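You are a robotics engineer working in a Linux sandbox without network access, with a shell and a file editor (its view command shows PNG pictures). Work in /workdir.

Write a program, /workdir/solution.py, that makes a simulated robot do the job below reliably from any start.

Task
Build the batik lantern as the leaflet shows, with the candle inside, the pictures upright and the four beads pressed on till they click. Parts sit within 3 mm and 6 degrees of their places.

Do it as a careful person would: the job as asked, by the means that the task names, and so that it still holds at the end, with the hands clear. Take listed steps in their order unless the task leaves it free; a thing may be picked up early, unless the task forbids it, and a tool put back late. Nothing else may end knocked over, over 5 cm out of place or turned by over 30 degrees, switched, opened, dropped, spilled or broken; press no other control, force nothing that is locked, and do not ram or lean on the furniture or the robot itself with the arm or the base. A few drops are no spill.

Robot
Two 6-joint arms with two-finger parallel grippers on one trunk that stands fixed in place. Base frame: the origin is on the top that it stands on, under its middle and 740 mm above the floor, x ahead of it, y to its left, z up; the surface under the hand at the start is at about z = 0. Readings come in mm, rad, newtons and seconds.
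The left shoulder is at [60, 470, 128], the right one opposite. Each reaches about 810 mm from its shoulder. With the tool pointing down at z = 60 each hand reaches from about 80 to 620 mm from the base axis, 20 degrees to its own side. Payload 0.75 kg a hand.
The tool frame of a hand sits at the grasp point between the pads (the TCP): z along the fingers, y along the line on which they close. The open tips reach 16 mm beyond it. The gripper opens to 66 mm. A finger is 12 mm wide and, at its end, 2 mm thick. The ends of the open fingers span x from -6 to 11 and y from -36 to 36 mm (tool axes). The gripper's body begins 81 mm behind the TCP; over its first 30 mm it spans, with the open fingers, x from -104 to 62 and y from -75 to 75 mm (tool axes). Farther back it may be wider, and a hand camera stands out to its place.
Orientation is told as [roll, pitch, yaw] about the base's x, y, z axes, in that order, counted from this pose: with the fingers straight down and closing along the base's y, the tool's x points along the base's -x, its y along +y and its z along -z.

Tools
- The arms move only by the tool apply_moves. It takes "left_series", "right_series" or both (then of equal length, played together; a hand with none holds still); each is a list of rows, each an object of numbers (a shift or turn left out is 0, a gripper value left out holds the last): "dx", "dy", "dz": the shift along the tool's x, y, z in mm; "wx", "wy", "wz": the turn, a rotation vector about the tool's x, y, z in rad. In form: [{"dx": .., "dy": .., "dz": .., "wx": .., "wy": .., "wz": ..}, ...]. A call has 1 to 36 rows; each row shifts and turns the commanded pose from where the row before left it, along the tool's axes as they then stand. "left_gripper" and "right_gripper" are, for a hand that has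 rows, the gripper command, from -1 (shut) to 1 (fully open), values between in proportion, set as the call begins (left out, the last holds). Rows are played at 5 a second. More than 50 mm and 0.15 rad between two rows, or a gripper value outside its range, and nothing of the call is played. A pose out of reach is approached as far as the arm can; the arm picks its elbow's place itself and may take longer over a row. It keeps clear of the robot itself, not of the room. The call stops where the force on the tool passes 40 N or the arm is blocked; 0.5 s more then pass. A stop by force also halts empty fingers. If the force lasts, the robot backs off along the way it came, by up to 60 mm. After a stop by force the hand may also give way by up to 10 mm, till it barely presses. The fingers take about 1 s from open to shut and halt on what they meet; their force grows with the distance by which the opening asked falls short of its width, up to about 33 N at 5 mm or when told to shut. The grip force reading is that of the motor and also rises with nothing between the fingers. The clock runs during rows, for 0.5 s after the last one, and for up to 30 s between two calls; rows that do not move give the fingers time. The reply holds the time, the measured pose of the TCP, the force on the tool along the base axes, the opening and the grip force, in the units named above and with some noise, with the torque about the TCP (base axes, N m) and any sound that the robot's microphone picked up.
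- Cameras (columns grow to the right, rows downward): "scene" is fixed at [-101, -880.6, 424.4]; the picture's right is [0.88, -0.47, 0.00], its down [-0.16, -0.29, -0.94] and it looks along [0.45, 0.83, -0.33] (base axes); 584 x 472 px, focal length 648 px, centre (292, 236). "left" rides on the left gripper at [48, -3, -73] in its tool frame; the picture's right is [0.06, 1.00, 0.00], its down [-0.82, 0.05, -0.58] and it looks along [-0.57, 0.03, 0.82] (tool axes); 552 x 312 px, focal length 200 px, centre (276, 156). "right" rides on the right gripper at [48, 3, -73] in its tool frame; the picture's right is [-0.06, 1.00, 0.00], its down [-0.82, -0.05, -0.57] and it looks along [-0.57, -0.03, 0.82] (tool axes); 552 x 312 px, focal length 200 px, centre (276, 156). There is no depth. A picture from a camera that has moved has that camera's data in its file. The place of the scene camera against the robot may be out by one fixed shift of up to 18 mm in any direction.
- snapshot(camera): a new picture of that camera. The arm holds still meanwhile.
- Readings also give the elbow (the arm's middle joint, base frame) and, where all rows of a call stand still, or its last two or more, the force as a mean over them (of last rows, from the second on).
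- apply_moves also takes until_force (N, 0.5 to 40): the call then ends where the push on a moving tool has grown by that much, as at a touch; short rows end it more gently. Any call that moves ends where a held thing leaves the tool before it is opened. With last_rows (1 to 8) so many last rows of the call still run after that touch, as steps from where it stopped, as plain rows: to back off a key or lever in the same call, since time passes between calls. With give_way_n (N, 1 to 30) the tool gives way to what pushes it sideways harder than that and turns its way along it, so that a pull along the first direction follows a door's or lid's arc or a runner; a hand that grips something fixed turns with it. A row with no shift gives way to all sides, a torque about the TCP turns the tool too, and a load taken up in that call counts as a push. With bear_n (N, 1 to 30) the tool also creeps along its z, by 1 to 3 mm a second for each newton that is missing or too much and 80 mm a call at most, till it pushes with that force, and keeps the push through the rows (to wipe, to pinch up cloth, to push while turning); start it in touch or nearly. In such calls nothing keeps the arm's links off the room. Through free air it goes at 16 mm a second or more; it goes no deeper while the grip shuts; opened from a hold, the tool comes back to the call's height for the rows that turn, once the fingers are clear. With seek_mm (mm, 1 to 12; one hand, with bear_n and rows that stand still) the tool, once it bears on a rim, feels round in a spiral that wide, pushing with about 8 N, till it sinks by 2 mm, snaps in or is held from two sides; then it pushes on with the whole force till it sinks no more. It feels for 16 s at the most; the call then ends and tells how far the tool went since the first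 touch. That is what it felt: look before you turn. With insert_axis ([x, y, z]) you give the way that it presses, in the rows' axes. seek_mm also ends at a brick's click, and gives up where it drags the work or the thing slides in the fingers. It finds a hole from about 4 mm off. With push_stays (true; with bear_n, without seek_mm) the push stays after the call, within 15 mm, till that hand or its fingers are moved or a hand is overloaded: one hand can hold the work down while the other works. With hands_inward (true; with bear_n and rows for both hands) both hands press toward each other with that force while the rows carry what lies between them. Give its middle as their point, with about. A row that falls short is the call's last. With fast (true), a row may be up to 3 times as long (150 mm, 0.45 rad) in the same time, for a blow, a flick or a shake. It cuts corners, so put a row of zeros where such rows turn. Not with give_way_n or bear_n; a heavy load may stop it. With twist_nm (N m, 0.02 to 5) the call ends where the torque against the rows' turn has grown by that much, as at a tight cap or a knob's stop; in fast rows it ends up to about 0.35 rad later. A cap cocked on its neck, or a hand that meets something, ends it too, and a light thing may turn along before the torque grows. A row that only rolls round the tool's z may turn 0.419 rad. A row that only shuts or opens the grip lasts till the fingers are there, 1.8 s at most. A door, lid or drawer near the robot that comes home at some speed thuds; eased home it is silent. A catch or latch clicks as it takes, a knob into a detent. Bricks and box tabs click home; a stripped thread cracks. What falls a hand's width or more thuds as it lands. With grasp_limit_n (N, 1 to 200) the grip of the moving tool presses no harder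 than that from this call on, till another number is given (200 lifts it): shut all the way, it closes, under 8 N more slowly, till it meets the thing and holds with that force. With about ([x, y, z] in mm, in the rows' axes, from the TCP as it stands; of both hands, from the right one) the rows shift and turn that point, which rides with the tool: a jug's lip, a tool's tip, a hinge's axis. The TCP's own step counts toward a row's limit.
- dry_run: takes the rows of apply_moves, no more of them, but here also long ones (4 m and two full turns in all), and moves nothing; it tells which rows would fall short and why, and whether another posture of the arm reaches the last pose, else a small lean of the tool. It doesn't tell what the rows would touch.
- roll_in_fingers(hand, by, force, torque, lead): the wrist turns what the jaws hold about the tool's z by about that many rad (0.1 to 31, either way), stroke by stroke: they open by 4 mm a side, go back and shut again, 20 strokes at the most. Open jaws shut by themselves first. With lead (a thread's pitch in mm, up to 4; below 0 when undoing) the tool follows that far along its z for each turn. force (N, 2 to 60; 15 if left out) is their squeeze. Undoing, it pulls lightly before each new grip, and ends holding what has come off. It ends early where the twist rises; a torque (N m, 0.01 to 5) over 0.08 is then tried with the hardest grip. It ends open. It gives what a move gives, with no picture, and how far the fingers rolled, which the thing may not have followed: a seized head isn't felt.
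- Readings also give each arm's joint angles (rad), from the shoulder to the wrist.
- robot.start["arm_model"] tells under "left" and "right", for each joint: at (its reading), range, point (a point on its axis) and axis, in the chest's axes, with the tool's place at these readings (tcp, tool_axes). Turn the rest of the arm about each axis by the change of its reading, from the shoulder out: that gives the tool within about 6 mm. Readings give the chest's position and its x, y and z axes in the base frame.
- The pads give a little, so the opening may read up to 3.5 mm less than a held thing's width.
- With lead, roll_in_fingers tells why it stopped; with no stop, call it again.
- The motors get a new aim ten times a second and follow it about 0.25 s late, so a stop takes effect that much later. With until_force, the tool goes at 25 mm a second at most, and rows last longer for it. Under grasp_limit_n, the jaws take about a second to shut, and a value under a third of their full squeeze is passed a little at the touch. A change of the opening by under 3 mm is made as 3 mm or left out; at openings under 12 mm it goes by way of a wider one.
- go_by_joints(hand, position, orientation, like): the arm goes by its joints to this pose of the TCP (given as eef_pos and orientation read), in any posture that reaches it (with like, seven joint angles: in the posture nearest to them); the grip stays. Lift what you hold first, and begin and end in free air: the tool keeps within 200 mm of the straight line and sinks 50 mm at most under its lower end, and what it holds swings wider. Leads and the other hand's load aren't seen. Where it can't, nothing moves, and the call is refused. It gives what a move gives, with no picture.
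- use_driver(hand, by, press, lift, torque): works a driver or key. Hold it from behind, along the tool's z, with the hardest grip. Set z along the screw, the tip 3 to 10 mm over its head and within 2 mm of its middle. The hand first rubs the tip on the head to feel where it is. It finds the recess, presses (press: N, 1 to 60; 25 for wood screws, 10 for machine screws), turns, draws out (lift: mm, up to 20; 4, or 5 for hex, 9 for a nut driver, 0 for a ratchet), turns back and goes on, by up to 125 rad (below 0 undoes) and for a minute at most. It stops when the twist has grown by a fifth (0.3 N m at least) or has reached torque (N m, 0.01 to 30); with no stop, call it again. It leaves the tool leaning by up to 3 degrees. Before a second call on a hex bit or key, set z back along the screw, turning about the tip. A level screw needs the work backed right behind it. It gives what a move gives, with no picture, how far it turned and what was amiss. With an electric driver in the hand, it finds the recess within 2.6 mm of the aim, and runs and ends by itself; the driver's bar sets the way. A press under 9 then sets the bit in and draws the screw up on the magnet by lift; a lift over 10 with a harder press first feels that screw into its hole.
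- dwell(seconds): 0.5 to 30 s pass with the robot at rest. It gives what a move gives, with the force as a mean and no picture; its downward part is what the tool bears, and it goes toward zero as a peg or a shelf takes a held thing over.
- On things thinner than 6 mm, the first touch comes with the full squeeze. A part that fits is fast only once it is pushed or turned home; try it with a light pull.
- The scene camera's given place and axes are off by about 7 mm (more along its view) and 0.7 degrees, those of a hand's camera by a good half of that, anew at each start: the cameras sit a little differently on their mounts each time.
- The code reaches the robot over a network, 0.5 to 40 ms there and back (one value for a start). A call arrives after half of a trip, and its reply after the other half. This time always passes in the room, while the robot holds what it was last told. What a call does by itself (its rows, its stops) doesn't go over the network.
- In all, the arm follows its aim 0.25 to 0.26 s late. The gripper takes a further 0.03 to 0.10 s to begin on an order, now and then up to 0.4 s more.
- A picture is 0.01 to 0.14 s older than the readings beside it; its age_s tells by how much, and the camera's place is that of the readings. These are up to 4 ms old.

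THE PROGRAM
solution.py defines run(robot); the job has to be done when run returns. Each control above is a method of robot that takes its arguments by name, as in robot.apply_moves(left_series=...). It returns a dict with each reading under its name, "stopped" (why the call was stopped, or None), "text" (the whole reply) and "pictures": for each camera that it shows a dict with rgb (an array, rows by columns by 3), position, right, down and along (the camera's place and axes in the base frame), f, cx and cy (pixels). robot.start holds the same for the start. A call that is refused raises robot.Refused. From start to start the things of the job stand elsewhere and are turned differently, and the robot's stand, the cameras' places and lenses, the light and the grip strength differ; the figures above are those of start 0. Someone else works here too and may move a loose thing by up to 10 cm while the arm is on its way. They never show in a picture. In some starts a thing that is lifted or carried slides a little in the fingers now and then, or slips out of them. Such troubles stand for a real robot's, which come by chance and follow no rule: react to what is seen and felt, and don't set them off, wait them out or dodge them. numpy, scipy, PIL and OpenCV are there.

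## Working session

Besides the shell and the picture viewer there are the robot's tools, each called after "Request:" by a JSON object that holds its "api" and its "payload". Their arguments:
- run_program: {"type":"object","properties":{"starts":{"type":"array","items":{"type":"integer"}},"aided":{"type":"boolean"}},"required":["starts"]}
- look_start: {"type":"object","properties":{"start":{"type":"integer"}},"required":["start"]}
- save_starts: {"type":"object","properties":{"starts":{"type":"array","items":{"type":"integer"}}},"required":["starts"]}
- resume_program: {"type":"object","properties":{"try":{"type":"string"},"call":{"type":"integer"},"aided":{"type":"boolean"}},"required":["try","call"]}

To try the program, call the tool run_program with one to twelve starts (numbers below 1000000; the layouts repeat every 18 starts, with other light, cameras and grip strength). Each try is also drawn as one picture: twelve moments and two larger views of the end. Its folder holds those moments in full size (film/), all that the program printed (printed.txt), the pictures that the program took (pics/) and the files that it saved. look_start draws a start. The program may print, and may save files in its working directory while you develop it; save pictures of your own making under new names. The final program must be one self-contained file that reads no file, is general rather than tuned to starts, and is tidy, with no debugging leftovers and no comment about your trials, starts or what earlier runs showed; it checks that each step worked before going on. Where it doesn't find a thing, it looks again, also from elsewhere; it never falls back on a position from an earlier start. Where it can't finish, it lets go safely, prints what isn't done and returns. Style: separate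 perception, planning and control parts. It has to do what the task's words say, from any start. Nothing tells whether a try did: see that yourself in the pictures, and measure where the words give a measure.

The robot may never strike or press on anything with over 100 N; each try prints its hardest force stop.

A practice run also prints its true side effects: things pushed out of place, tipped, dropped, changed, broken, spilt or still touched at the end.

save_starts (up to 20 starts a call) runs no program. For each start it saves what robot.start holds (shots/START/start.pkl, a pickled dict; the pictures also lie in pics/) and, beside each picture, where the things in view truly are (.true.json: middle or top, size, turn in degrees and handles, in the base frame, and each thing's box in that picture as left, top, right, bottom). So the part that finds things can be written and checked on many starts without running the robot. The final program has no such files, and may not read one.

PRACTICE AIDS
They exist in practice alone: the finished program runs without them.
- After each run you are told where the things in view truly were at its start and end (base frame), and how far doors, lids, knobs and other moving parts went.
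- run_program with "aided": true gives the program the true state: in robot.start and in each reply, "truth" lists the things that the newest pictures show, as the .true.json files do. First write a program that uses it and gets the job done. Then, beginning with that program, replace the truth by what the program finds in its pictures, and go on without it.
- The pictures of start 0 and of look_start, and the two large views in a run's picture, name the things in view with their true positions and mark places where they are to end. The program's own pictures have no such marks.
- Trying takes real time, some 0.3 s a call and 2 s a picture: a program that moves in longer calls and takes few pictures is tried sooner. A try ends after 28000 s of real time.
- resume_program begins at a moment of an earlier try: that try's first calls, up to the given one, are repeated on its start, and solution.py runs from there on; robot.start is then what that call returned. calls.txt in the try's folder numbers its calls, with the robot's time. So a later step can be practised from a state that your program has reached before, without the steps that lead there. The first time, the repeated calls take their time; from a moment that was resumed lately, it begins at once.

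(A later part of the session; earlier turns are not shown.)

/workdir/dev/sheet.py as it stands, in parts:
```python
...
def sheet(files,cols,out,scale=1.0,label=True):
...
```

```bash
cd /workdir && cat src/f_linkage.py src/g_bench.py src/h_plan.py
```

```text
# ======================================================================================
# Perception, part 4: where the hands truly are
# ======================================================================================

JOINT_AXES = np.eye(3)[[2, 1, 1, 2, 1, 2]]
JOINT_LOW = np.array([-3.0, -1.55, 0.16, -2.95, 0.2, -2.95])
JOINT_HIGH = np.array([3.0, 1.38, 2.8, 2.95, 2.12, 2.95])
ERROR_SPREAD = np.r_[np.full(6, 3 * DEG), np.full(6, 1 * DEG), spread(0.8, tilt=0.4, yaw=0.4)]
READING_SPREAD = spread(0.5, tilt=0.15, yaw=0.15)


def adjoint(pose):
    """Carries a small shift and turn from the axes of a pose to those of its parent."""
    result = np.zeros((6, 6))
    result[:3, :3] = result[3:, 3:] = pose[:3, :3]
    result[:3, 3:] = np.cross(pose[:3, 3], pose[:3, :3].T).T
    return result


class Linkage:
    """One arm's joints: waist, upper arm from the vertical, elbow bend, roll, pitch and spin.

    Its errors are the joints' offsets, their sag under the hand's weight, and the hand's seat.
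    """

    def __init__(self, start, side):
        model = start["arm_model"][side]
        points = apply(from_axes(start["chest axes"], start["chest position"]), [*model["point"], model["tcp"]])
        upper, fore, hand = np.linalg.norm(points[[3, 5, 7]] - points[[1, 3, 5]], axis=1)
        self.shoulder = points[1]
        self.lengths = np.array([0, upper, fore, 0, 0, hand])
        self.errors = np.zeros(len(ERROR_SPREAD))

    def frames(self, joints):
        """The pose at each joint, and the tool's."""
        poses = [shift(*self.shoulder)]
        for axis, angle, length in zip(JOINT_AXES, joints, self.lengths):
            poses.append(poses[-1] @ turn(*axis * angle) @ shift(z=length))
        return poses

    def pose(self, joints):
        return self.frames(joints)[-1]

    def joints(self, pose):
        """The joint angles with the elbow up; out of reach, the bend comes out below zero."""
        upper, fore, hand = self.lengths[[1, 2, 5]]
        wrist = pose[:3, 3] - hand * pose[:3, 2] - self.shoulder
        cosine = (wrist @ wrist - upper ** 2 - fore ** 2) / (2 * upper * fore)
        bend = np.arccos(np.clip(cosine, -1, 1))
        waist = np.arctan2(wrist[1], wrist[0])
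        lean = np.arctan2(np.hypot(*wrist[:2]), wrist[2]) - np.arctan2(fore * np.sin(bend), upper + fore * cosine)
        rest = (turn(z=waist) @ turn(y=lean + bend)).T[:3, :3] @ pose[:3, :3]
        return np.array([waist, lean, bend - max(cosine - 1, 0), np.arctan2(rest[1, 2], rest[0, 2]),
                         np.arccos(np.clip(rest[2, 2], -1, 1)), np.arctan2(rest[2, 1], -rest[2, 0])])

    def twists(self, joints):
        """How each joint shifts and turns the world's origin, and the hand's weight's lever on it."""
        frames = self.frames(joints)
        axes = np.array([frame[:3, :3] @ axis for frame, axis in zip(frames, JOINT_AXES)])
        shifts = np.cross([frame[:3, 3] for frame in frames[:6]], axes)
        levers = (shifts + np.cross(axes, apply(frames[-1], (0, 0, -110))))[:, 2] / 500
        return np.c_[shifts, axes].T, levers

    def offsets(self, joints):
        return self.errors[:6] + self.errors[6:12] * self.twists(joints)[1]

    def true_pose(self, joints):
        return self.pose(joints + self.offsets(joints)) @ from_vector(self.errors[12:])

    def readings_for(self, pose):
        """The joint readings at which the hand truly has a pose."""
        joints = self.joints(pose @ inverse(from_vector(self.errors[12:])))
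        return joints - self.offsets(joints)

    def slopes(self, joints):
        """How the hand shifts and turns, in its own axes, with each of the errors."""
        twists, levers = self.twists(joints + self.offsets(joints))
        twists = adjoint(inverse(self.true_pose(joints))) @ twists
        return np.c_[twists, twists * levers, np.eye(6)]


class Sighting:
    """A thing that stands on the table, as one picture shows it from the hand."""

    def __init__(self, view, body, fit):
        self.linkage, self.joints, self.body = view.linkage, view.joints, body
        self.view, self.quality = id(view), fit.quality(body, view)
        information, pull = fit.evidence(body, view)
        self.seen = inverse(view.hand.pose) @ body.pose
        self.offset = np.linalg.solve(information + np.diag(spread(30, tilt=10, yaw=10) ** -2.0), pull)
        carry = adjoint(inverse(self.seen)) * READING_SPREAD
        self.information = np.linalg.solve(3 * np.eye(6) + information @ carry @ carry.T, information)

    def error(self):
        now = inverse(self.linkage.true_pose(self.joints)) @ self.body.pose
        return self.offset - to_vector(inverse(self.seen) @ now)

    def misfit(self):
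        error = self.error()
        return float(np.sqrt(max(error @ self.information @ error, 0)))


class Calibration:
    """Finds both arms' errors, and the places of standing things, from many sightings."""

    def __init__(self, linkages):
        self.linkages, self.sightings = linkages, []

    def release(self, body):
        """The body moves on; what was seen of it still tells about the arms."""
        former = Body(body.name, local=body.pose)
        for sighting in self.sightings:
            if sighting.body is body:
                sighting.body = former

    def solve(self, widths=(4,)):
        size = len(ERROR_SPREAD)
        bodies = list(dict.fromkeys(sighting.body for sighting in self.sightings))
        stiffness = np.r_[np.tile(ERROR_SPREAD, 2), np.tile([30, 30, 0.2], len(bodies))] ** -2.0
        for width in widths:
            information = np.diag(stiffness)
            pull = -stiffness * np.r_[np.concatenate([k.errors for k in self.linkages]), np.zeros(3 * len(bodies))]
            for sighting in self.sightings:
                index = np.r_[size * self.linkages.index(sighting.linkage) + np.arange(size),
                              2 * size + 3 * bodies.index(sighting.body) + np.arange(3)]
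                slopes = np.c_[-adjoint(inverse(sighting.seen)) @ sighting.linkage.slopes(sighting.joints),
                               np.eye(6)[:, [0, 1, 5]]]
                error = sighting.error()
                weighted = slopes.T @ sighting.information / (1 + error @ sighting.information @ error / width ** 2)
                information[np.ix_(index, index)] += weighted @ slopes
                pull[index] += weighted @ error
            change = np.linalg.solve(information, pull)
            for k, linkage in enumerate(self.linkages):
                linkage.errors = linkage.errors + change[size * k:size * (k + 1)]
            for body, step in zip(bodies, change[2 * size:].reshape(-1, 3)):
                body.local = body.local @ flat(*step)

# ======================================================================================
# Perception, part 5: the things on the bench
# ======================================================================================

WIDE = (10, 8, 6, 4, 2.5, 2)
NEAR = (5, 3.5, 2.5, 2)
GOOD_FIT = 0.62
LEAFLET_LEAN = 20 * DEG
ARM_FOOT = ((102, 20), (62, 175))


def quarter_turns(pose, count=4):
    return [pose @ turn(z=2 * np.pi * k / count) for k in range(count)]


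def distance_to(body, points):
    """How far points are from the boxes round a body's blocks; below zero inside them."""
    local = apply(inverse(body.pose), points)[..., None, :]
    beyond = np.maximum(body.shape.boxes[:, 0] - local, local - body.shape.boxes[:, 1])
    return (np.linalg.norm(np.maximum(beyond, 0), axis=-1) + np.minimum(beyond.max(-1), 0)).min(-1)


class Bench:
    """Knows where everything is."""

    def __init__(self, linkages):
        self.calibration = Calibration(linkages)
        self.things = []
        self.fixtures = [Body("pole", box_shape((-90, -42, 0), (42, 42, 900)))]
        for linkage, yaw, (radius, height) in itertools.product(linkages, np.arange(4) * np.pi / 4, ARM_FOOT):
            self.fixtures.append(Body("arm foot", box_shape((-radius, -0.4 * radius, 0), (radius, 0.4 * radius, height)),
                                      flat(*linkage.shoulder[:2], yaw)))

    def add(self, kind, local, parent=None):
        self.things.append(Body(kind, SHAPES[kind], local, parent))
        return self.things[-1]

    def all(self, *kinds):
        return [thing for thing in self.things if thing.name in kinds]

    def one(self, kind):
        if not self.all(kind):
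            raise Trouble(f"the {kind} was not found")
        return self.all(kind)[0]

    def family(self, body):
        return [thing for thing in self.things if body in thing.chain()]

    def sight(self, view, body, leeway, reaches=NEAR):
        """The sighting of a standing thing in one view, or None if it does not show well there."""
        seen = apply(inverse(view.camera.pose), body.place)
        if seen[2] < 30 or not view.inside(view.pixels(seen), -60):
            return None
        before = body.local
        fit = Fit([view], self.family(body), {body: leeway}, self.things, reaches)
        least = 8 if body.name in ("bead", "candle") else 60
        sighting = Sighting(view, body, fit) if fit.quality(body) > GOOD_FIT and fit.support(body) > least else None
        body.local = before
        return sighting

    def calibrate(self, views, widths=(30, 10, 5, 4)):
        self.calibration.solve(widths)
        for view in views:
            view.reckon()

    def sight_all(self, views, bodies, leeway, reaches=NEAR):
        sightings = [s for s in self.calibration.sightings if s.body not in bodies or s.view not in map(id, views)]
        sightings += filter(None, [self.sight(view, body, leeway, reaches) for view in views for body in bodies])
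        self.calibration.sightings = sightings
        self.calibrate(views)

    def find_plates(self, views):
        """Finds the base and the roof in single views, as the arms' errors are still unknown."""
        for view in views:
            plan = Plan([view])
            for kind in ("base", "roof"):
                for pose in plan.find(kind, least=0.45):
                    known = self.all(kind)
                    body = known[0] if known else self.add(kind, pose)
                    before = body.local
                    body.local = min(quarter_turns(pose), key=lambda p: gap(p, before)[1])
                    sighting = self.sight(view, body, spread(25, 25, 5, 10), WIDE)
                    body.local = before
                    if sighting and sighting.quality > 0.68:
                        self.calibration.sightings.append(sighting)
                    elif not known:
                        self.things.remove(body)
        self.calibrate(views, (100, 30, 10, 5, 4))

    def find_racks(self, views):
        plan = Plan(views)
        for pose in [] if self.all("post rack") else plan.find("post rack"):
            rack = self.add("post rack", pose)
            for place in POST_PLACES:
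                self.add("post", place, rack)
        for pose in [] if self.all("pane rack") else plan.find("pane rack"):
            rack = self.add("pane rack", pose)
            for place in PANE_PLACES:
                self.add("flower pane", place, rack)
            self.tell_panes(views)

    def tell_panes(self, views):
        """The two panes that show most pink and least blue are those with flowers."""
        panes = self.all("flower pane", "fish pane")
        window = np.array([(x, 0, z) for x in np.linspace(-22, 22, 5) for z in np.linspace(30, 85, 5)])
        pinkness = np.zeros(len(panes))
        for view in views:
            contrast = view.likeness(PINK) - view.likeness(BLUE)
            for k, pane in enumerate(panes):
                points = apply(pane.pose, window)
                pixels = view.project(points)
                others = [thing for thing in self.things if thing is not pane] + view.fingers
                shown = view.inside(pixels) & ~hidden(points, view.camera.place, others)
                pinkness[k] += contrast[tuple(pixels[shown].round().astype(int).T[::-1])].sum()
        for rank, k in enumerate(np.argsort(pinkness)):
            panes[k].name = "fish pane" if rank < 2 else "flower pane"
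            panes[k].shape = SHAPES[panes[k].name]

    def tell_grooves(self, views, post):
        """Turns a post's model to where its grooves show; gives by how much that way wins."""
        scores, poses = [], quarter_turns(post.local)
        for post.local in poses:
            score = 0.0
            for view in views:
                before = post.local
                fit = Fit([view], [post], {post: spread(1.5, 1, 0.5, 1)}, self.things, (3, 2))
                score += fit.support(post) - 0.6 * fit.count(post)
                post.local = before
            scores.append(score)
        post.local = poses[int(np.argmax(scores))]
        return np.diff(np.sort(scores))[-1]

    def find_leaflet(self, views):
        for pose in Plan(views).find("leaflet"):
            self.fixtures.append(Body("leaflet", box_shape((0, -215, 0), (100, 215, 285)), pose @ turn(y=LEAFLET_LEAN)))

    def find_small(self, views, kind, wanted):
        """Adds things of a small kind till there are as many as wanted."""
        for pose in Plan(views).find(kind, 12, 0.2):
            others = self.things + self.fixtures
            if len(self.all(kind)) < wanted and min(distance_to(other, pose[:3, 3] + 5 * UP) for other in others) > 6:
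                body = self.add(kind, pose)
                sightings = list(filter(None, [self.sight(view, body, spread(4, 1)) for view in views]))
                if len(sightings) >= min(2, len(views)):
                    self.calibration.sightings += sightings
                else:
                    self.things.remove(body)
        self.calibrate(views, (10, 4))

    def survey(self, views):
        """Finds what is still missing in views that cover the table."""
        self.find_plates(views)
        self.find_racks(views)
        marks = self.all("base", "roof", "post rack", "pane rack")
        self.sight_all(views, marks, spread(10, 5, 2, 3), WIDE)
        for post in self.all("post"):
            self.tell_grooves(sorted(views, key=lambda v: np.linalg.norm(v.camera.place - post.place))[:6], post)
        self.sight_all(views, marks, spread(3, 2, 1, 1))
        self.find_leaflet(views)
        self.find_small(views, "candle", 1)
        self.find_small(views, "bead", 4)

# ======================================================================================
# Planning
# ======================================================================================

ROOM = 22.0


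def hand_pose(point, yaw=0.0, tilt=0.0):
    """The hand with its pads at a point; it looks along the yaw, and tilt swings its tips that way."""
    return shift(*point) @ turn(z=yaw) @ turn(y=-tilt) @ TOOL_DOWN @ shift(*-PAD)


@functools.cache
def hand_points(opening):
    """Points on the outside of the hand, in the tool's axes."""
    points = []
    for z in (16, 10, 3, -5, -14, -24, -34, -44, -56, -68):
        back, front = max(-7 + 0.363 * z, -27), 12 - 0.2 * z + 10 * (z < -40)
        inner, outer = 1.5 - 0.1 * z, min(8.9 - 0.45 * z, 33)
        points += [(x, side * (opening / 2 + y), z) for x in np.linspace(back, front, 4)
                   for y in (inner, outer) for side in (1, -1)]
    points += [(x, y, -81) for x in np.linspace(-104, 62, 13) for y in np.linspace(-75, 75, 12)]
    points += [(x, y, -66) for x in (36, 60) for y in (-14, 0, 14)]
    points += [(x, y, z) for x in (-104, -20, 62) for y in (-75, 0, 75) for z in (-110, -150)]
    points += [(x, y, z) for x, y in circle(55, count=8) for z in (-190, -235)]
    return np.array(points)


def box_points(shape):
    """Points all through the boxes round a shape."""
    grids = [itertools.product(*[np.linspace(a, b, int((b - a) / 14) + 2) for a, b in zip(*box)]) for box in shape.boxes]
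    return np.array([point for grid in grids for point in grid])


def clearance(points, obstacles):
    low, high = points.min(0), points.max(0)
    least = 60.0
    for body in obstacles:
        middle = apply(body.pose, body.shape.boxes.mean((0, 1)))
        radius = np.linalg.norm(np.ptp(body.shape.boxes, axis=(0, 1)))
        if np.linalg.norm(middle - np.clip(middle, low, high)) < radius + least:
            least = min(least, distance_to(body, points).min())
    return least


def joint_room(joints):
    return np.minimum(joints - JOINT_LOW, JOINT_HIGH - joints).min()


def strain(linkage, poses):
    """How awkward poses are for an arm: nothing for easy ones, infinite out of reach."""
    worst = 0.0
    for pose in poses:
        joints = linkage.readings_for(pose)
        if joint_room(joints) < 0:
            return np.inf
        worst = max(worst, 8 * max(0.6 - joints[2], 0) ** 2 + 8 * max(0.25 - joint_room(joints), 0)
                    + 3 * max(0.6 - joints[4], 0))
    return worst


def raised(linkage, pose, height):
    """A pose lifted to a height and, where that is out of reach, drawn toward the shoulder."""
    pose = shift(z=max(height - pose[2, 3], 0)) @ pose
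    inward = unit((linkage.shoulder - pose[:3, 3]) * (1, 1, 0))
    for _ in range(40):
        if linkage.readings_for(pose)[2] > 0.25:
            break
        pose = shift(*6 * inward) @ pose
    return pose


def detours(linkage, first, last):
    """Lists of poses to pass between two, the shortest first."""
    yield []
    high = max(first[2, 3], last[2, 3])
    for aside in [None, (60, 0), (0, 110), (130, 0), (90, 130), (-60, 0), (0, 220)]:
        for height in np.arange(high, max(high, 330) + 1, 25):
            vias = [raised(linkage, pose, height) for pose in (first, last)]
            if aside:
                middle = linkage.true_pose(sum(map(linkage.readings_for, vias)) / 2)
                middle = shift(aside[0], aside[1] * np.sign(linkage.shoulder[1])) @ middle
                vias.insert(1, raised(linkage, middle, height))
            yield vias


def route(linkage, first, last, points, obstacles):
    """Poses between two by which these points of the hand pass all obstacles."""
    def room_at(pose):
        world = apply(pose, points)
        return min(clearance(world, obstacles), world[:, 2].min())

    def spare_room(stops):
        for a, b in zip(stops, stops[1:]):
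            for joints in np.linspace(a, b, int(np.abs(b - a).max() / 0.04) + 2)[1:]:
                pose = linkage.true_pose(joints)
                needed = [room - 2 + 0.15 * np.linalg.norm(pose[:2, 3] - end[:2, 3]) + 15 * gap(pose, end)[1]
                          for end, room in ends]
                yield room_at(pose) - min(ROOM, *needed)

    ends = [(pose, room_at(pose)) for pose in (first, last)]
    best, most = None, -ROOM / 2
    for vias in detours(linkage, first, last):
        stops = [linkage.readings_for(pose) for pose in (first, *vias, last)]
        least = np.inf if min(map(joint_room, stops[1:])) >= 0 else -np.inf
        for spare in spare_room(stops):
            least = min(least, spare)
            if least <= most:
                break
        else:
            best, most = vias, least
            if most >= 0:
                break
    if best is None:
        raise Trouble("there is no free way for the arm")
    return best


@dataclasses.dataclass
class Handling:
    """How a kind of part is taken and put: each hold is a pose of the hand in the part's axes."""
    holds: list
    turns: int          # by how many equal turns the part maps onto itself
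    width: float        # between the fingers
    opening: float      # of the fingers as they come and go
    above: float        # how far the fingers must rise to be clear of it
    rim: float          # how far above its place it enters


def holds(points, yaws, tilts):
    return [hand_pose(point, yaw * DEG, tilt * DEG) for point in points for yaw in yaws for tilt in tilts]


PANE_HANDLING = Handling(holds([(0, 0, PANE_HEIGHT - 5.5)], [0], [6, 12]), 2, 4, 20, 12, POST_SHOULDER + FLOOR - BASE_TOP)
HANDLING = {
    "base": Handling(holds([(0, 41, 14), (0, -41, 14)], [0], [0, 12, 24]), 4, 43, 56, 10, 0),
    "candle": Handling(holds([(0, 0, 22)], [0], [0, 12, 24]), 16, 38, 54, 33, BASE_TOP - FLOOR),
    "post": Handling(holds([(0, 0, 80)], [0, 90, 180, 270], [0, 8, 15]), 1, 20, 34, 58, BASE_TOP - FLOOR),
    "flower pane": PANE_HANDLING,
    "fish pane": PANE_HANDLING,
    "roof": Handling(holds([(0, 0, 36)], [0, 22, 45, 68], [0, 10, 20]), 4, 20, 38, 14, POST_LENGTH - POST_SHOULDER),
    "bead": Handling(holds([(0, 0, 11.5)], [0], [0, 12, 24]), 16, 20, 36, 13, POST_LENGTH - POST_SHOULDER - ROOF_PLATE),
}
FIRST_LOOK = 45.0
APPROACH = 26.0


@dataclasses.dataclass
class Move:
    """A way to bring a part from where it stands to a place."""
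    cost: float
    arm: object
    part: Body
    hold: np.ndarray
    pose: np.ndarray
    place: np.ndarray


def trouble_at(linkage, pose, rise, opening, obstacles):
    """What speaks against the hand coming straight down to a pose."""
    cost = strain(linkage, [pose, shift(z=rise) @ pose])
    if cost == np.inf:
        return cost
    room = min(clearance(apply(shift(z=z) @ pose, hand_points(opening)), obstacles) for z in (0, rise / 3, rise))
    outward = unit((pose[:3, 3] - linkage.shoulder) * (1, 1, 0))
    return np.inf if room < 1.5 else cost + 6 / room + 0.06 * pose[:3, 0] @ outward


def best_move(arms, parts, places, obstacles_at_pick, obstacles_at_place):
    """The easiest way to bring one of these parts to one of these places."""
    handling, moves = HANDLING[parts[0].name], []
    for arm, hold in itertools.product(arms, handling.holds):
        ends = [(trouble_at(arm.linkage, pose @ hold, handling.rim + APPROACH, handling.opening, obstacles_at_place), pose)
                for place in places for pose in quarter_turns(place, handling.turns)]
        end_cost, place = min(ends, key=lambda end: end[0])
        for part in parts if end_cost < np.inf else []:
            others = [body for body in obstacles_at_pick if body is not part]
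            for pose in quarter_turns(part.pose, handling.turns):
                cost = trouble_at(arm.linkage, pose @ hold, handling.above + APPROACH, handling.opening, others)
                moves.append(Move(cost + end_cost + 0.5 * tilt_of(hold @ TOOL_DOWN), arm, part, hold, pose, place))
    return min([move for move in moves if move.cost < np.inf], key=lambda move: move.cost, default=None)
```

```bash
cd /workdir && cat src/i_arm.py src/j_job.py solution.py dev/ck.py dev/load.py dev/rp.py dev/sheet.py
```

```text
# ======================================================================================
# Control
# ======================================================================================

FULL_OPENING = 66.0
ROW_KEYS = ("dx", "dy", "dz", "wx", "wy", "wz")
MOST_ROWS = 36
FRICTION_BAND = np.array([5, 14, 14, 4.5, 6, 5]) / 1000
FRICTION_BY_LOAD = np.array([0, 25, 0, 0, 0, 0]) / 1000
SMALLEST_STEP = np.array([0.5, 1.2, 1.2, 0.8, 0.8, 1]) / 1000


class Arm:
    """Moves one hand to true poses, allowing for the errors and the friction of its joints."""

    def __init__(self, robot, side):
        self.robot, self.side = robot, side
        self.sign = 1 if side == "left" else -1
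        self.linkage = Linkage(robot.start, side)
        self.seat = Body("seat", local=shift(*PAD))
        self.slack = np.eye(4)
        self.held = None
        self.read(robot.start)
        self.command = self.reading
        self.bias = np.zeros(6)
        picture = robot.start["pictures"][side]
        camera = from_axes([picture["right"], picture["down"], picture["along"]], picture["position"])
        self.mount = inverse(self.reading) @ camera

    def read(self, reply):
        self.reply = reply
        self.reading = shift(*reply[self.side + "_eef_pos"])
        self.reading[:3, :3] = Rotation.from_euler("xyz", reply[self.side + "_orientation"]).as_matrix()
        self.reading = self.reading @ TOOL_DOWN
        self.joints = self.linkage.joints(self.reading)
        self.opening = reply[self.side + "_opening"]
        self.correct(self.slack)

    def correct(self, slack):
        """Sets what the hand is known to be off from the linkage's reckoning, hereabouts."""
        self.slack = slack
        self.hand = self.seat.parent = Body("hand", local=slack @ self.linkage.true_pose(self.joints))

    @property
    def pose(self):
        return self.hand.local

    @property
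    def push(self):
        """The force with which the hand seems to press down, friction included."""
        return self.reply.get(self.side + "_mean force", self.reply[self.side + "_contact_force"])[2]

    def joints_for(self, pose):
        return self.linkage.readings_for(inverse(self.slack) @ pose)

    def look(self):
        picture = self.robot.snapshot(camera=self.side)["pictures"][self.side]
        return HandView(picture, self.linkage, self.joints, self.hand, self.mount, self.opening)

    def find_mount(self):
        """Measures how the camera sits on the hand from where the fingers show."""
        view = self.look()
        fingers, view.fingers = view.fingers, []
        fit = Fit([view], fingers, {view.camera: spread(4, 4, 0.4, 0.4)}, [], (24, 18, 14, 10, 6, 4, 3, 2))
        if min(map(fit.quality, fingers)) < 0.8:
            return False
        self.mount = view.camera.local
        return True

    def play(self, aims, pause=1, pace=40.0, **options):
        """Runs the commanded pose through joint angles; tells whether it got to the end."""
        rows = []
        for aim in aims:
            first, last = self.command, self.linkage.pose(aim)
            distance, angle = gap(first, last)
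            count = int(max(distance / pace, angle / 0.13)) + 1
            for k in range(count):
                pose = blend(first, last, (k + 1) / count)
                rows.append(dict(zip(ROW_KEYS, to_vector(inverse(self.command) @ pose).tolist())))
                self.command = pose
        rows += [{}] * pause
        for k in range(0, len(rows), MOST_ROWS):
            self.read(self.robot.apply_moves(**{self.side + "_series": rows[k:k + MOST_ROWS]}, **options))
            if self.reply["stopped"] or "out of reach" in self.reply["text"]:
                self.command, self.bias = self.reading, np.zeros(6)
                return False
        return True

    def follow(self, path, pause=2, free=True, **options):
        """Goes through joint readings, each joint's aim leading it by as much as its friction takes."""
        before, lead = self.joints, self.linkage.joints(self.command) - self.joints
        origin, moved, aims = self.joints, np.zeros(6, bool), []
        for joints in path:
            step = joints - before
            moves = np.abs(step) > SMALLEST_STEP
            band = FRICTION_BAND + FRICTION_BY_LOAD * np.abs(self.linkage.twists(joints)[1])
            lead = np.where(moves, self.bias + np.sign(step) * band / 2, lead)
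            before, moved = np.where(moves, joints, before), moved | moves
            aims.append(before + lead)
        arrived = self.play(aims, pause, **options)
        if arrived and free:
            trust = 1.0 if np.abs(self.joints - origin).max() > 0.1 else 0.7
            self.bias += trust * moved * np.clip(before - self.joints, -0.03, 0.03)
        return arrived

    def swing(self, *poses, **options):
        """Goes to poses by the straight way in joint angles."""
        path = [self.joints]
        for pose in poses:
            goal = self.joints_for(pose)
            path += list(np.linspace(path[-1], goal, int(np.abs(goal - path[-1]).max() / 0.07) + 2)[1:])
        return self.follow(path[1:], **options)

    def slide(self, *poses, step=12.0, **options):
        """Goes to poses along straight lines."""
        path, first = [], self.pose
        for last in poses:
            distance, angle = gap(first, last)
            count = int(max(distance / step, angle * 200 / step)) + 1
            path += [self.joints_for(blend(first, last, (k + 1) / count)) for k in range(count)]
            first = last
        return self.follow(path, **options)

    def miss(self, pose, points):
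        return np.linalg.norm(apply(pose, points) - apply(self.pose, points), axis=-1).max()

    def settle(self, pose, tolerance=1.0, points=(PAD,), tries=6):
        """Nudges the hand till these points of it are within tolerance of where a pose has them."""
        for _ in range(tries):
            if self.miss(pose, points) <= tolerance or not self.slide(pose):
                break
        return self.miss(pose, points) <= tolerance

    def grip(self, opening, pause=5, **options):
        options[self.side + "_gripper"] = float(np.clip(2 * opening / FULL_OPENING - 1, -1, 1))
        self.play([], pause, **options)

    def relax(self):
        """Takes the push out of the hand, where it stands."""
        self.play([self.joints + self.bias], 2)

# ======================================================================================
# The job
# ======================================================================================

# Places of the left hand (the right one mirrors them), with its yaw and tilt in degrees.
REST = (270, 440, 280, -90, 0)
SURVEY = [REST, (270, 300, 280, -90, 3), (250, 190, 260, -90, 12), (240, 150, 240, -80, 26), (170, 210, 280, 0, -14),
          (210, 210, 290, 0, -3), (290, 200, 290, 0, 2), (330, 190, 280, 0, 12), (310, 300, 260, 40, 10)]
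HAND_LEEWAY = spread(1.5, 1.5, 0.4, 0.4)
ROUND = ("candle", "bead")
PANE_PLAY = np.array([0.4, 0.4, 0.2, 0.5 * DEG, 0.2 * DEG, 0.4 * DEG])
LOOSE = {"post": spread(0.3, 0.2, 0.5, 0.7), "flower pane": PANE_PLAY, "fish pane": PANE_PLAY,
         "candle": spread(0.3, 0.1), "roof": spread(0.8, 0.2, 0.2, 0.6), "bead": spread(0.3, 0.5, 0.3)}
SEAT_LEEWAY = np.array([3, 0.5, 3, 1 * DEG, 4 * DEG, 1.5 * DEG])


def mirrored(arm, x, y, z, yaw, tilt):
    return hand_pose((x, arm.sign * y, z), arm.sign * yaw * DEG, tilt * DEG)


class Job:
    def __init__(self, robot):
        self.arms = [Arm(robot, "left"), Arm(robot, "right")]
        self.bench = Bench([arm.linkage for arm in self.arms])

    def survey(self):
        for arm in self.arms:
            arm.slide(raised(arm.linkage, arm.pose, 280))
            arm.swing(mirrored(arm, *REST))
        views = []
        for arm in self.arms:
            mounted = False
            for place in SURVEY:
                arm.swing(mirrored(arm, *place), pause=4)
                mounted = mounted or arm.find_mount()
                views.append(arm.look())
            for view in views:
                if view.linkage is arm.linkage:
                    view.camera.local = arm.mount
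            arm.swing(mirrored(arm, *REST))
        self.bench.survey(views)
        for arm in self.arms:
            arm.correct(np.eye(4))

    def obstacles(self, *spared):
        return [body for body in self.bench.things + self.bench.fixtures if not set(body.chain()) & set(spared)]

    def travel(self, arm, goal, **options):
        points = hand_points(round(arm.opening))
        if arm.held:
            points = np.vstack([points, apply(inverse(arm.pose) @ arm.held.pose, box_points(arm.held.shape))])
        arm.correct(np.eye(4))
        vias = route(arm.linkage, arm.pose, goal, points, self.obstacles(arm.held))
        if not arm.swing(*vias, goal, **options):
            raise Trouble("the arm was stopped on its way: " + str(arm.reply["stopped"]))

    def observe(self, arm, bodies, free, reaches=NEAR):
        """Takes a picture and brings the hand, what it holds and the free things into line with it."""
        view = arm.look()
        reckoned = arm.linkage.true_pose(arm.joints)
        free = {view.hand: HAND_LEEWAY, **free}
        if arm.held:
            free, bodies = {arm.seat: SEAT_LEEWAY, **free}, [arm.held, *bodies]
        fit = Fit([view], bodies, free, self.bench.things, reaches, {view.hand: reckoned})
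        arm.correct(view.hand.local @ inverse(reckoned))
        return fit

    def leeway(self, part):
        """What may be off about a standing part and the thing that carries it."""
        root = part.chain()[-1]
        free = {body: LOOSE[body.name] for body in self.bench.family(root) if body is not root}
        return {root: spread(4, 0, 0, 2 * (root.name not in ROUND)), **free}

    def look_at(self, arm, part, reaches=NEAR):
        return self.observe(arm, self.bench.family(part.chain()[-1]), self.leeway(part), reaches)

    def take(self, move):
        arm, part, hold = move.arm, move.part, move.hold
        handling = HANDLING[part.name]
        part.pose = move.pose
        for other in self.arms:
            if other is not arm and other.miss(mirrored(other, *REST), [PAD]) > 30:
                self.travel(other, mirrored(other, *REST))
        arm.grip(handling.opening, 1)
        self.travel(arm, shift(z=handling.above + APPROACH) @ part.pose @ hold, pause=3)
        self.look_at(arm, part, WIDE)
        arm.settle(shift(z=handling.above + 4) @ part.pose @ hold, 2)
        self.look_at(arm, part)
        arm.slide(shift(z=5) @ part.pose @ hold)
        arm.settle(part.pose @ hold, 0.9)
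        arm.grip(0, 7)
        if abs(arm.opening + 1 - handling.width) > 3:
            raise Trouble(f"the fingers did not close on the {part.name}")
        arm.held, arm.seat.local = part, shift(*PAD)
        self.bench.calibration.release(part)
        part.parent, part.local = arm.seat, inverse(hold @ arm.seat.local)
        arm.slide(shift(z=APPROACH + 6) @ arm.pose, step=6, pace=8, free=False)

    def align(self, arm, mark, place, height, tolerance, points):
        """Brings the held part to a height over its place, which is a function of what was seen."""
        for _ in range(8):
            hold = inverse(arm.held.pose) @ arm.pose
            arm.slide(shift(z=height) @ place() @ hold)
            fit = self.look_at(arm, mark)
            off = apply(inverse(place()) @ arm.held.pose, points) - points
            if np.abs(off[:, :2]).max() < tolerance and abs(off[:, 2].min() - height) < 2:
                return fit
        return fit
import sys,time
sys.path.insert(0,'/workdir/dev')
from ck import *
def run(robot):
    robot=Rec(robot)
    try: go(robot)
    finally: robot.save()
def align(J,a,base,place,h,tol,pts,frozen,blind):
    for _ in range(8):
        a.slide(shift(z=h)@place()@inverse(a.held.pose)@a.pose)
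        off=lambda:apply(inverse(place())@a.held.pose,pts)-pts
        if np.abs(off()[:,:2]).max()>tol+.3:continue
        f=None if blind else J.observe(a,J.bench.family(base),{**J.leeway(base),**({a.seat:np.zeros(6)} if frozen else {})})
        if np.abs(off()[:,:2]).max()<tol and abs(off()[:,2].min()-h)<2:break
    return f
def put(J,mv,base,local,rim,pts,tol=0.6):
    a,part=mv.arm,mv.part;place=lambda:base.pose@local
    rel=lambda:V(inverse(place())@part.pose);blind=part.name=='roof'
    T=shift(z=rim+APPROACH)@place()@mv.hold
    J.travel(a,shift(*110*unit((a.linkage.shoulder-T[:3,3])*(1,1,0)))@T if blind else T,pause=3);f=J.look_at(a,base,WIDE);show(f,part.name[:4]+'_far');print(part.name,'seat',V(a.seat.local),round(f.quality(part),2),f.count(base),rel())
    if blind:a.slide(T)
    a.slide(shift(z=rim+10)@place()@inverse(part.pose)@a.pose)
    for t in range(5):
        n=a.robot.n;f=align(J,a,base,place,rim+3.5,tol,pts,'pane' in part.name,blind);print('  aligned',rel(),a.robot.n-n,a.push)
        if blind:f=J.observe(a,[],{})
        if f:show(f,part.name[:4])
        if part.name=='bead':return
        T=a.pose;d=0;out=[]
        for k in range(30):
            h=rel()[2];d+=2 if (a.pose[2,3]-T[2,3]+d)>1.5 else 6 if h>rim-5 else min(14,max(h-2,3))
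            a.slide(shift(z=-d)@T,free=False);h=rel()[2];out.append((*rel()[:3].round(1).tolist(),a.push))
            if h<0.5 or a.push>7:break
        print(out)
        if h<2:break
        a.slide(shift(z=rim+7-h)@a.pose,free=False)
    a.relax();a.grip(HANDLING[part.name].opening);a.held=None;part.parent,part.local=base,local
    a.slide(shift(z=HANDLING[part.name].above+20)@a.pose);f=J.look_at(a,base);show(f,'after');print('  after',rel(),round(f.quality(part),2))
def go(robot):
    J,=restore(robot,'/workdir/runs/021_start1/ck_panes.pkl');B=J.bench;base=B.one('base')
    def do(parts,locals_,pts):
        parts=[p for p in parts if p.parent is not base]
        mv=best_move(J.arms,parts,[base.pose@l for l in locals_],J.obstacles(),[b for b in J.obstacles(*parts) if b is not base]);print(round(mv.cost,2),mv.arm.side,V(mv.hold@TOOL_DOWN))
        local=inverse(base.pose)@mv.place
        J.take(mv);put(J,mv,base,local,HANDLING[mv.part.name].rim,pts);return local
    E=np.array([[-36.5,0,0],[36.5,0,0]])
    do(B.all('roof'),[shift(z=122.5)],ring(CORNERS,0));save(robot,'roof',J)
    local=do(B.all('bead'),[shift(*c,128.5) for c in CORNERS],np.zeros((1,3)));save(robot,'bead',J,local)
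"""dev-only: checkpoints for resume_program"""
import pickle,sys,numpy as np,cv2,os
import load
from load import *
from rec import Rec
class Pk(pickle.Pickler):
    def persistent_id(s,o):
        if isinstance(o,Rec):return 'robot'
        for k,v in load.SHAPES.items():
            if o is v:return k
class Un(pickle.Unpickler):
    def persistent_load(s,k):return s.robot if k=='robot' else load.SHAPES[k]
def save(robot,name,*state):
    for a in state[0].arms:a.reply={k:v for k,v in a.reply.items() if k!='pictures'}
    Pk(open(f'ck_{name}.pkl','wb')).dump((robot.n,state));print('CHECKPOINT',name,'call',robot.n)
def restore(robot,path):
    u=Un(open(path,'rb'));u.robot=robot;n,state=u.load();robot.n=n;return state
def V(T):
    v=to_vector(T);return np.r_[v[:3],v[3:]/DEG].round(2)
N=[0]
def show(fit,tag,crop=None,scale=2):
    v=fit.matches[0].view;N[0]+=1;cv2.imwrite('o%03d_%s.png'%(N[0],tag),draw(v,fit.matches,scale,crop))
def views_of(run,J):
    """offline: (call, arm, view, reply) for each snapshot in a run's log"""
    out=[];last=None
    for i,(n,k,r) in enumerate(pickle.load(open(f'/workdir/runs/{run}/log.pkl','rb'))):
        if 'left_eef_pos' in r:last=r
        if n=='snapshot':
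            a=J.arms[k['camera']=='right'];q=a.linkage.joints(read_pose(last,a.side))
            out.append((i,a,HandView(r['pictures'][a.side],a.linkage,q,Body('hand',local=a.linkage.true_pose(q)),a.mount,last[a.side+'_opening']),last))
    return out
class Dummy:pass
"""loads src/*.py into one namespace"""
import glob,sys,os,pickle
_g=globals()
for _f in sorted(glob.glob('/workdir/src/*.py')):
    exec(compile(open(_f).read(),_f,'exec'),_g)
np.set_printoptions(precision=2,suppress=True,linewidth=200)
def cam_pose(p): return from_axes([p['right'],p['down'],p['along']],p['position'])
def read_pose(r,h):
    T=shift(*r[h+'_eef_pos']);T[:3,:3]=Rotation.from_euler('xyz',r[h+'_orientation']).as_matrix();return T@TOOL_DOWN
def draw(view,matches,scale=3,crop=None,rgb=None):
    im=(np.clip(view.image*np.array(TABLE_GREEN),0,255)).astype(np.uint8)[...,::-1]
    im=cv2.resize(im,None,fx=scale,fy=scale,interpolation=cv2.INTER_CUBIC)
    for m in matches:
        if m.view is not view or not len(m.points):continue
        px=view.project(apply(m.body.pose,m.points));e=m.errors()
        for p,ee,t in zip(px,e,m.trust):
            c=(0,255,0) if t>0.4 and abs(ee)<0.9 else (0,0,255) if t>0.4 else (255,0,255)
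            cv2.circle(im,tuple(np.round(((p+0.5)*scale-0.5)*16).astype(int)),14,c,-1,cv2.LINE_AA,4)
    if crop: im=im[crop[1]*scale:crop[3]*scale,crop[0]*scale:crop[2]*scale]
    return im
from load import *
import time
from sheet import sheet
def replay(run):
    L=pickle.load(open(f'/workdir/runs/{run}/log.pkl','rb'));st=L[0][2]
    class R:start=st
    A={h:Arm(R,h) for h in('left','right')};V=[];T={}
    for h,a in A.items():
        v=HandView(st['pictures'][h],a.linkage,a.joints,a.hand,a.mount,a.opening);F=v.fingers;v.fingers=()
        Fit([v],F,{v.camera:spread(4,4,.4,.4)},[],(20,14,10,6,4,3,2));a.mount=v.camera.local
    for i,(n,k,r) in enumerate(L):
        for x in r.get('truth',[]):T.setdefault((x['name'],round(x['centre'][0]/3),round(x['centre'][1]/3)),x)
        if 'left_eef_pos' in r:
            for a in A.values():a.read(r)
        if n=='snapshot':
            a=A[k['camera']];V.append(HandView(r['pictures'][a.side],a.linkage,a.joints,a.hand,a.mount,a.opening));V[-1].i=i
    return A,V,list(T.values())
RUNS=['009_start3']+['010_start%d'%i for i in(0,4,7,11,14)]
import cv2,numpy as np,sys
def sheet(files,cols,out,scale=1.0,label=True):
    ims=[]
    for f in files:
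        im=cv2.imread(f) if isinstance(f,str) else f
        if scale!=1: im=cv2.resize(im,None,fx=scale,fy=scale,interpolation=cv2.INTER_CUBIC if scale>1 else cv2.INTER_AREA)
        if label and isinstance(f,str):
            im=im.copy();t='/'.join(f.split('/')[-3::2]) if 'shots' in f else f.split('/')[-1]
            cv2.putText(im,t,(3,im.shape[0]-5),0,0.45,(0,255,255),1)
        ims.append(im)
    h=max(i.shape[0] for i in ims);w=max(i.shape[1] for i in ims)
    ims=[cv2.copyMakeBorder(i,0,h-i.shape[0],0,w-i.shape[1],0) for i in ims]
    while len(ims)%cols: ims.append(np.zeros_like(ims[0]))
    cv2.imwrite(out,np.vstack([np.hstack(ims[i:i+cols]) for i in range(0,len(ims),cols)]))
if __name__=='__main__':
    sheet(sys.argv[4:],int(sys.argv[2]),sys.argv[1],float(sys.argv[3]))
```

View /workdir/start0/pics/000_scene.png

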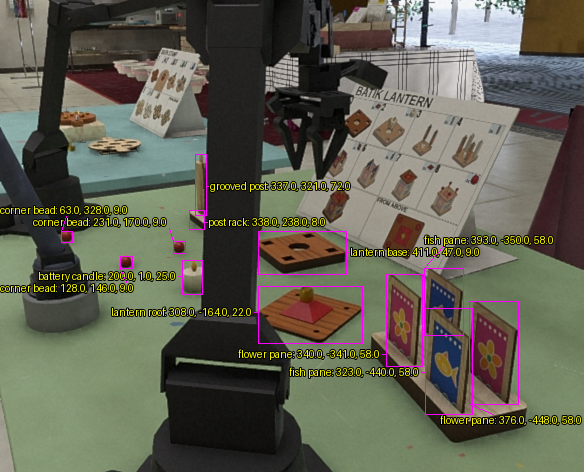

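```bash
cd /workdir && ls shots shots/0 shots/0/pics && python -c "
import json,glob
d=json.load(open(glob.glob('shots/0/pics/*scene.true.json')[0]))
print(json.dumps(d)[:1800])
"; cat dev/layouts.py; cat dev/rec.py; ls v | tail -30
```

```text
shots:
0
1
10
11
12
13
14
15
16
17
2
3
4
5
6
7
8
9

shots/0:
pics
start.pkl

shots/0/pics:
000_left.json
000_left.png
000_left.true.json
000_right.json
000_right.png
000_right.true.json
000_scene.json
000_scene.png
000_scene.true.json
{"time_s": 0.0, "things": [{"name": "lantern base", "centre": [411.0, 47.0, 9.0], "size": [124.0, 124.0, 18.0], "yaw": -91.0, "tilt": 0, "foot_top_z": [0.0, 18.0], "box": [258, 231, 346, 274]}, {"name": "battery candle", "centre": [200.0, 1.0, 25.0], "size": [38.0, 38.0, 49.0], "yaw": -45.0, "tilt": 0, "foot_top_z": [0.0, 49.0], "box": [182, 260, 202, 294]}, {"name": "grooved post", "centre": [337.0, 321.0, 72.0], "size": [20.0, 20.0, 132.0], "yaw": -89.0, "tilt": 0, "foot_top_z": [6.0, 139.0], "box": [195, 154, 206, 215]}, {"name": "grooved post", "centre": [338.0, 266.0, 72.0], "size": [20.0, 20.0, 132.0], "yaw": 1.0, "tilt": 0, "foot_top_z": [6.0, 139.0]}, {"name": "grooved post", "centre": [339.0, 211.0, 72.0], "size": [20.0, 20.0, 132.0], "yaw": -89.0, "tilt": 0, "foot_top_z": [6.0, 139.0]}, {"name": "grooved post", "centre": [340.0, 156.0, 72.0], "size": [20.0, 20.0, 132.0], "yaw": -179.0, "tilt": 0, "foot_top_z": [6.0, 139.0]}, {"name": "flower pane", "centre": [340.0, -341.0, 58.0], "size": [73.0, 4.0, 104.0], "yaw": -99.0, "tilt": 0, "foot_top_z": [6.0, 110.0], "box": [386, 274, 422, 366]}, {"name": "flower pane", "centre": [376.0, -448.0, 58.0], "size": [73.0, 4.0, 104.0], "yaw": -99.0, "tilt": 0, "foot_top_z": [6.0, 110.0], "box": [469, 301, 518, 404]}, {"name": "fish pane", "centre": [323.0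, -440.0, 58.0], "size": [73.0, 4.0, 104.0], "yaw": -99.0, "tilt": 0, "foot_top_z": [6.0, 110.0], "box": [425, 308, 472, 414]}, {"name": "fish pane", "centre": [393.0, -350.0, 58.0], "size": [73.0, 4.0, 104.0], "yaw": -99.0, "tilt": 0, "foot_top_z": [6.0, 110.0], "box": [424, 268, 463, 335]}, {"name": "lantern roof", "centre": [308.0, -164.0, 22.0], "size": [120.0, 120.0, 44.0], "yaw": -61.0, "tilt": 0, "foot_top_z": [0.0, 44.0], "box": [258, 286, 362, 343]}, {"name": "cor
import json,pickle,numpy as np,cv2
tiles=[]
for s in range(18):
    T={}
    th=[]
    for c in ['scene','left','right']:
        for t in json.load(open(f'shots/{s}/pics/000_{c}.true.json'))['things']:
            T[(t['name'],tuple(t['centre']))]=t
    st=pickle.load(open(f'shots/{s}/start.pkl','rb'))
    print('---',s,len(T),st['left_eef_pos'],st['right_eef_pos'],st['pictures']['scene']['position'],st['pictures']['left']['f'])
    im=np.full((330,520,3),255,np.uint8)
    P=lambda x,y:(int(260-y*0.42),int(290-x*0.42))
    for k,t in sorted(T.items()):
        print('  ',t['name'],t['centre'],t['size'],t['yaw'],t['tilt'])
        c=t['centre'];a=np.radians(t['yaw']);R=np.array([[np.cos(a),-np.sin(a)],[np.sin(a),np.cos(a)]])
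        pts=[P(*(np.array(c[:2])+R@np.array([i*t['size'][0]/2,j*t['size'][1]/2]))) for i,j in[(1,1),(1,-1),(-1,-1),(-1,1)]]
        col={'lantern base':(0,100,200),'battery candle':(0,200,200),'grooved post':(0,0,0),'flower pane':(200,0,200),'fish pane':(255,0,0),'lantern roof':(0,0,255),'corner bead':(0,0,150)}.get(t['name'],(120,120,120))
        cv2.polylines(im,[np.array(pts)],True,col,1)
    for y in(470,-470): cv2.circle(im,P(60,y),20,(0,0,0),1)
    cv2.putText(im,str(s),(5,20),0,0.7,(0,0,0),2)
    cv2.drawMarker(im,P(0,0),(0,0,0))
    cv2.rectangle(im,(0,0),(519,329),(0,0,0))
    tiles.append(im)
cv2.imwrite('v/layouts.png',np.vstack([np.hstack(tiles[i*3:i*3+3]) for i in range(6)]))
ims=[cv2.imread(f'shots/{s}/pics/000_scene.png') for s in range(18)]
print([i.shape for i in ims])
"""dev-only: recording proxy, checkpoints"""
import pickle,time,os,numpy as np
class Rec:
    def __init__(s,robot,offset=0):
        s._r=robot;s.start=robot.start;s.items=[('start',{},robot.start)];s.Refused=robot.Refused;s.n=offset
    def __getattr__(s,name):
        if name.startswith('_'):raise AttributeError(name)
        def f(**k):
            r=getattr(s._r,name)(**k);s.items.append((name,k,r));s.n+=1;return r
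        return f
    def save(s,n='log.pkl'):pickle.dump(s.items,open(n,'wb'))
a.png
b.png
c.png
layouts.png
layouts.txt
p1.png
s1.png
```

```bash
cd /workdir && python - <<'E'
import json,cv2,numpy as np,sys
sys.path.insert(0,'dev')
from sheet import sheet
ims=[]
for s in range(18):
    best=None
    for c in('scene','right'):
        d=json.load(open(f'shots/{s}/pics/000_{c}.true.json'))
        b=np.array([t['box'] for t in d['things'] if 'pane' in t['name'] and 'rack' not in t['name'] and 'box' in t])
        if len(b):
            x0,y0=b[:,:2].min(0);x1,y1=b[:,2:].max(0);a=(x1-x0)*(y1-y0)
            if best is None or a>best[0]:best=(a,c,x0,y0,x1,y1)
    tl=[t['tilt'] for t in json.load(open(f'shots/{s}/pics/000_scene.true.json'))['things']]
    if best is None:print(s,'none');continue
    a,c,x0,y0,x1,y1=best;im=cv2.imread(f'shots/{s}/pics/000_{c}.png')[max(y0-5,0):y1+5,max(x0-5,0):x1+5]
    k=min(240/im.shape[0],240/im.shape[1]);im=cv2.resize(im,None,fx=k,fy=k,interpolation=cv2.INTER_CUBIC);cv2.putText(im,str(s),(2,15),0,.6,(0,255,255),2);ims.append(im);print(s,c,max(tl),end='; ')
sheet(ims,6,'v/a.png')
E
```

```text
0 scene 0; 1 right 0; 2 right 0; 3 scene 0; 4 right 0; 5 right 0; 6 right 0; 7 right 0; 8 right 0; 9 right 0; 10 right 0; 11 right 0; 12 right 0; 13 right 0; 14 right 0; 15 right 0; 16 right 0; 17 right 0; 
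```

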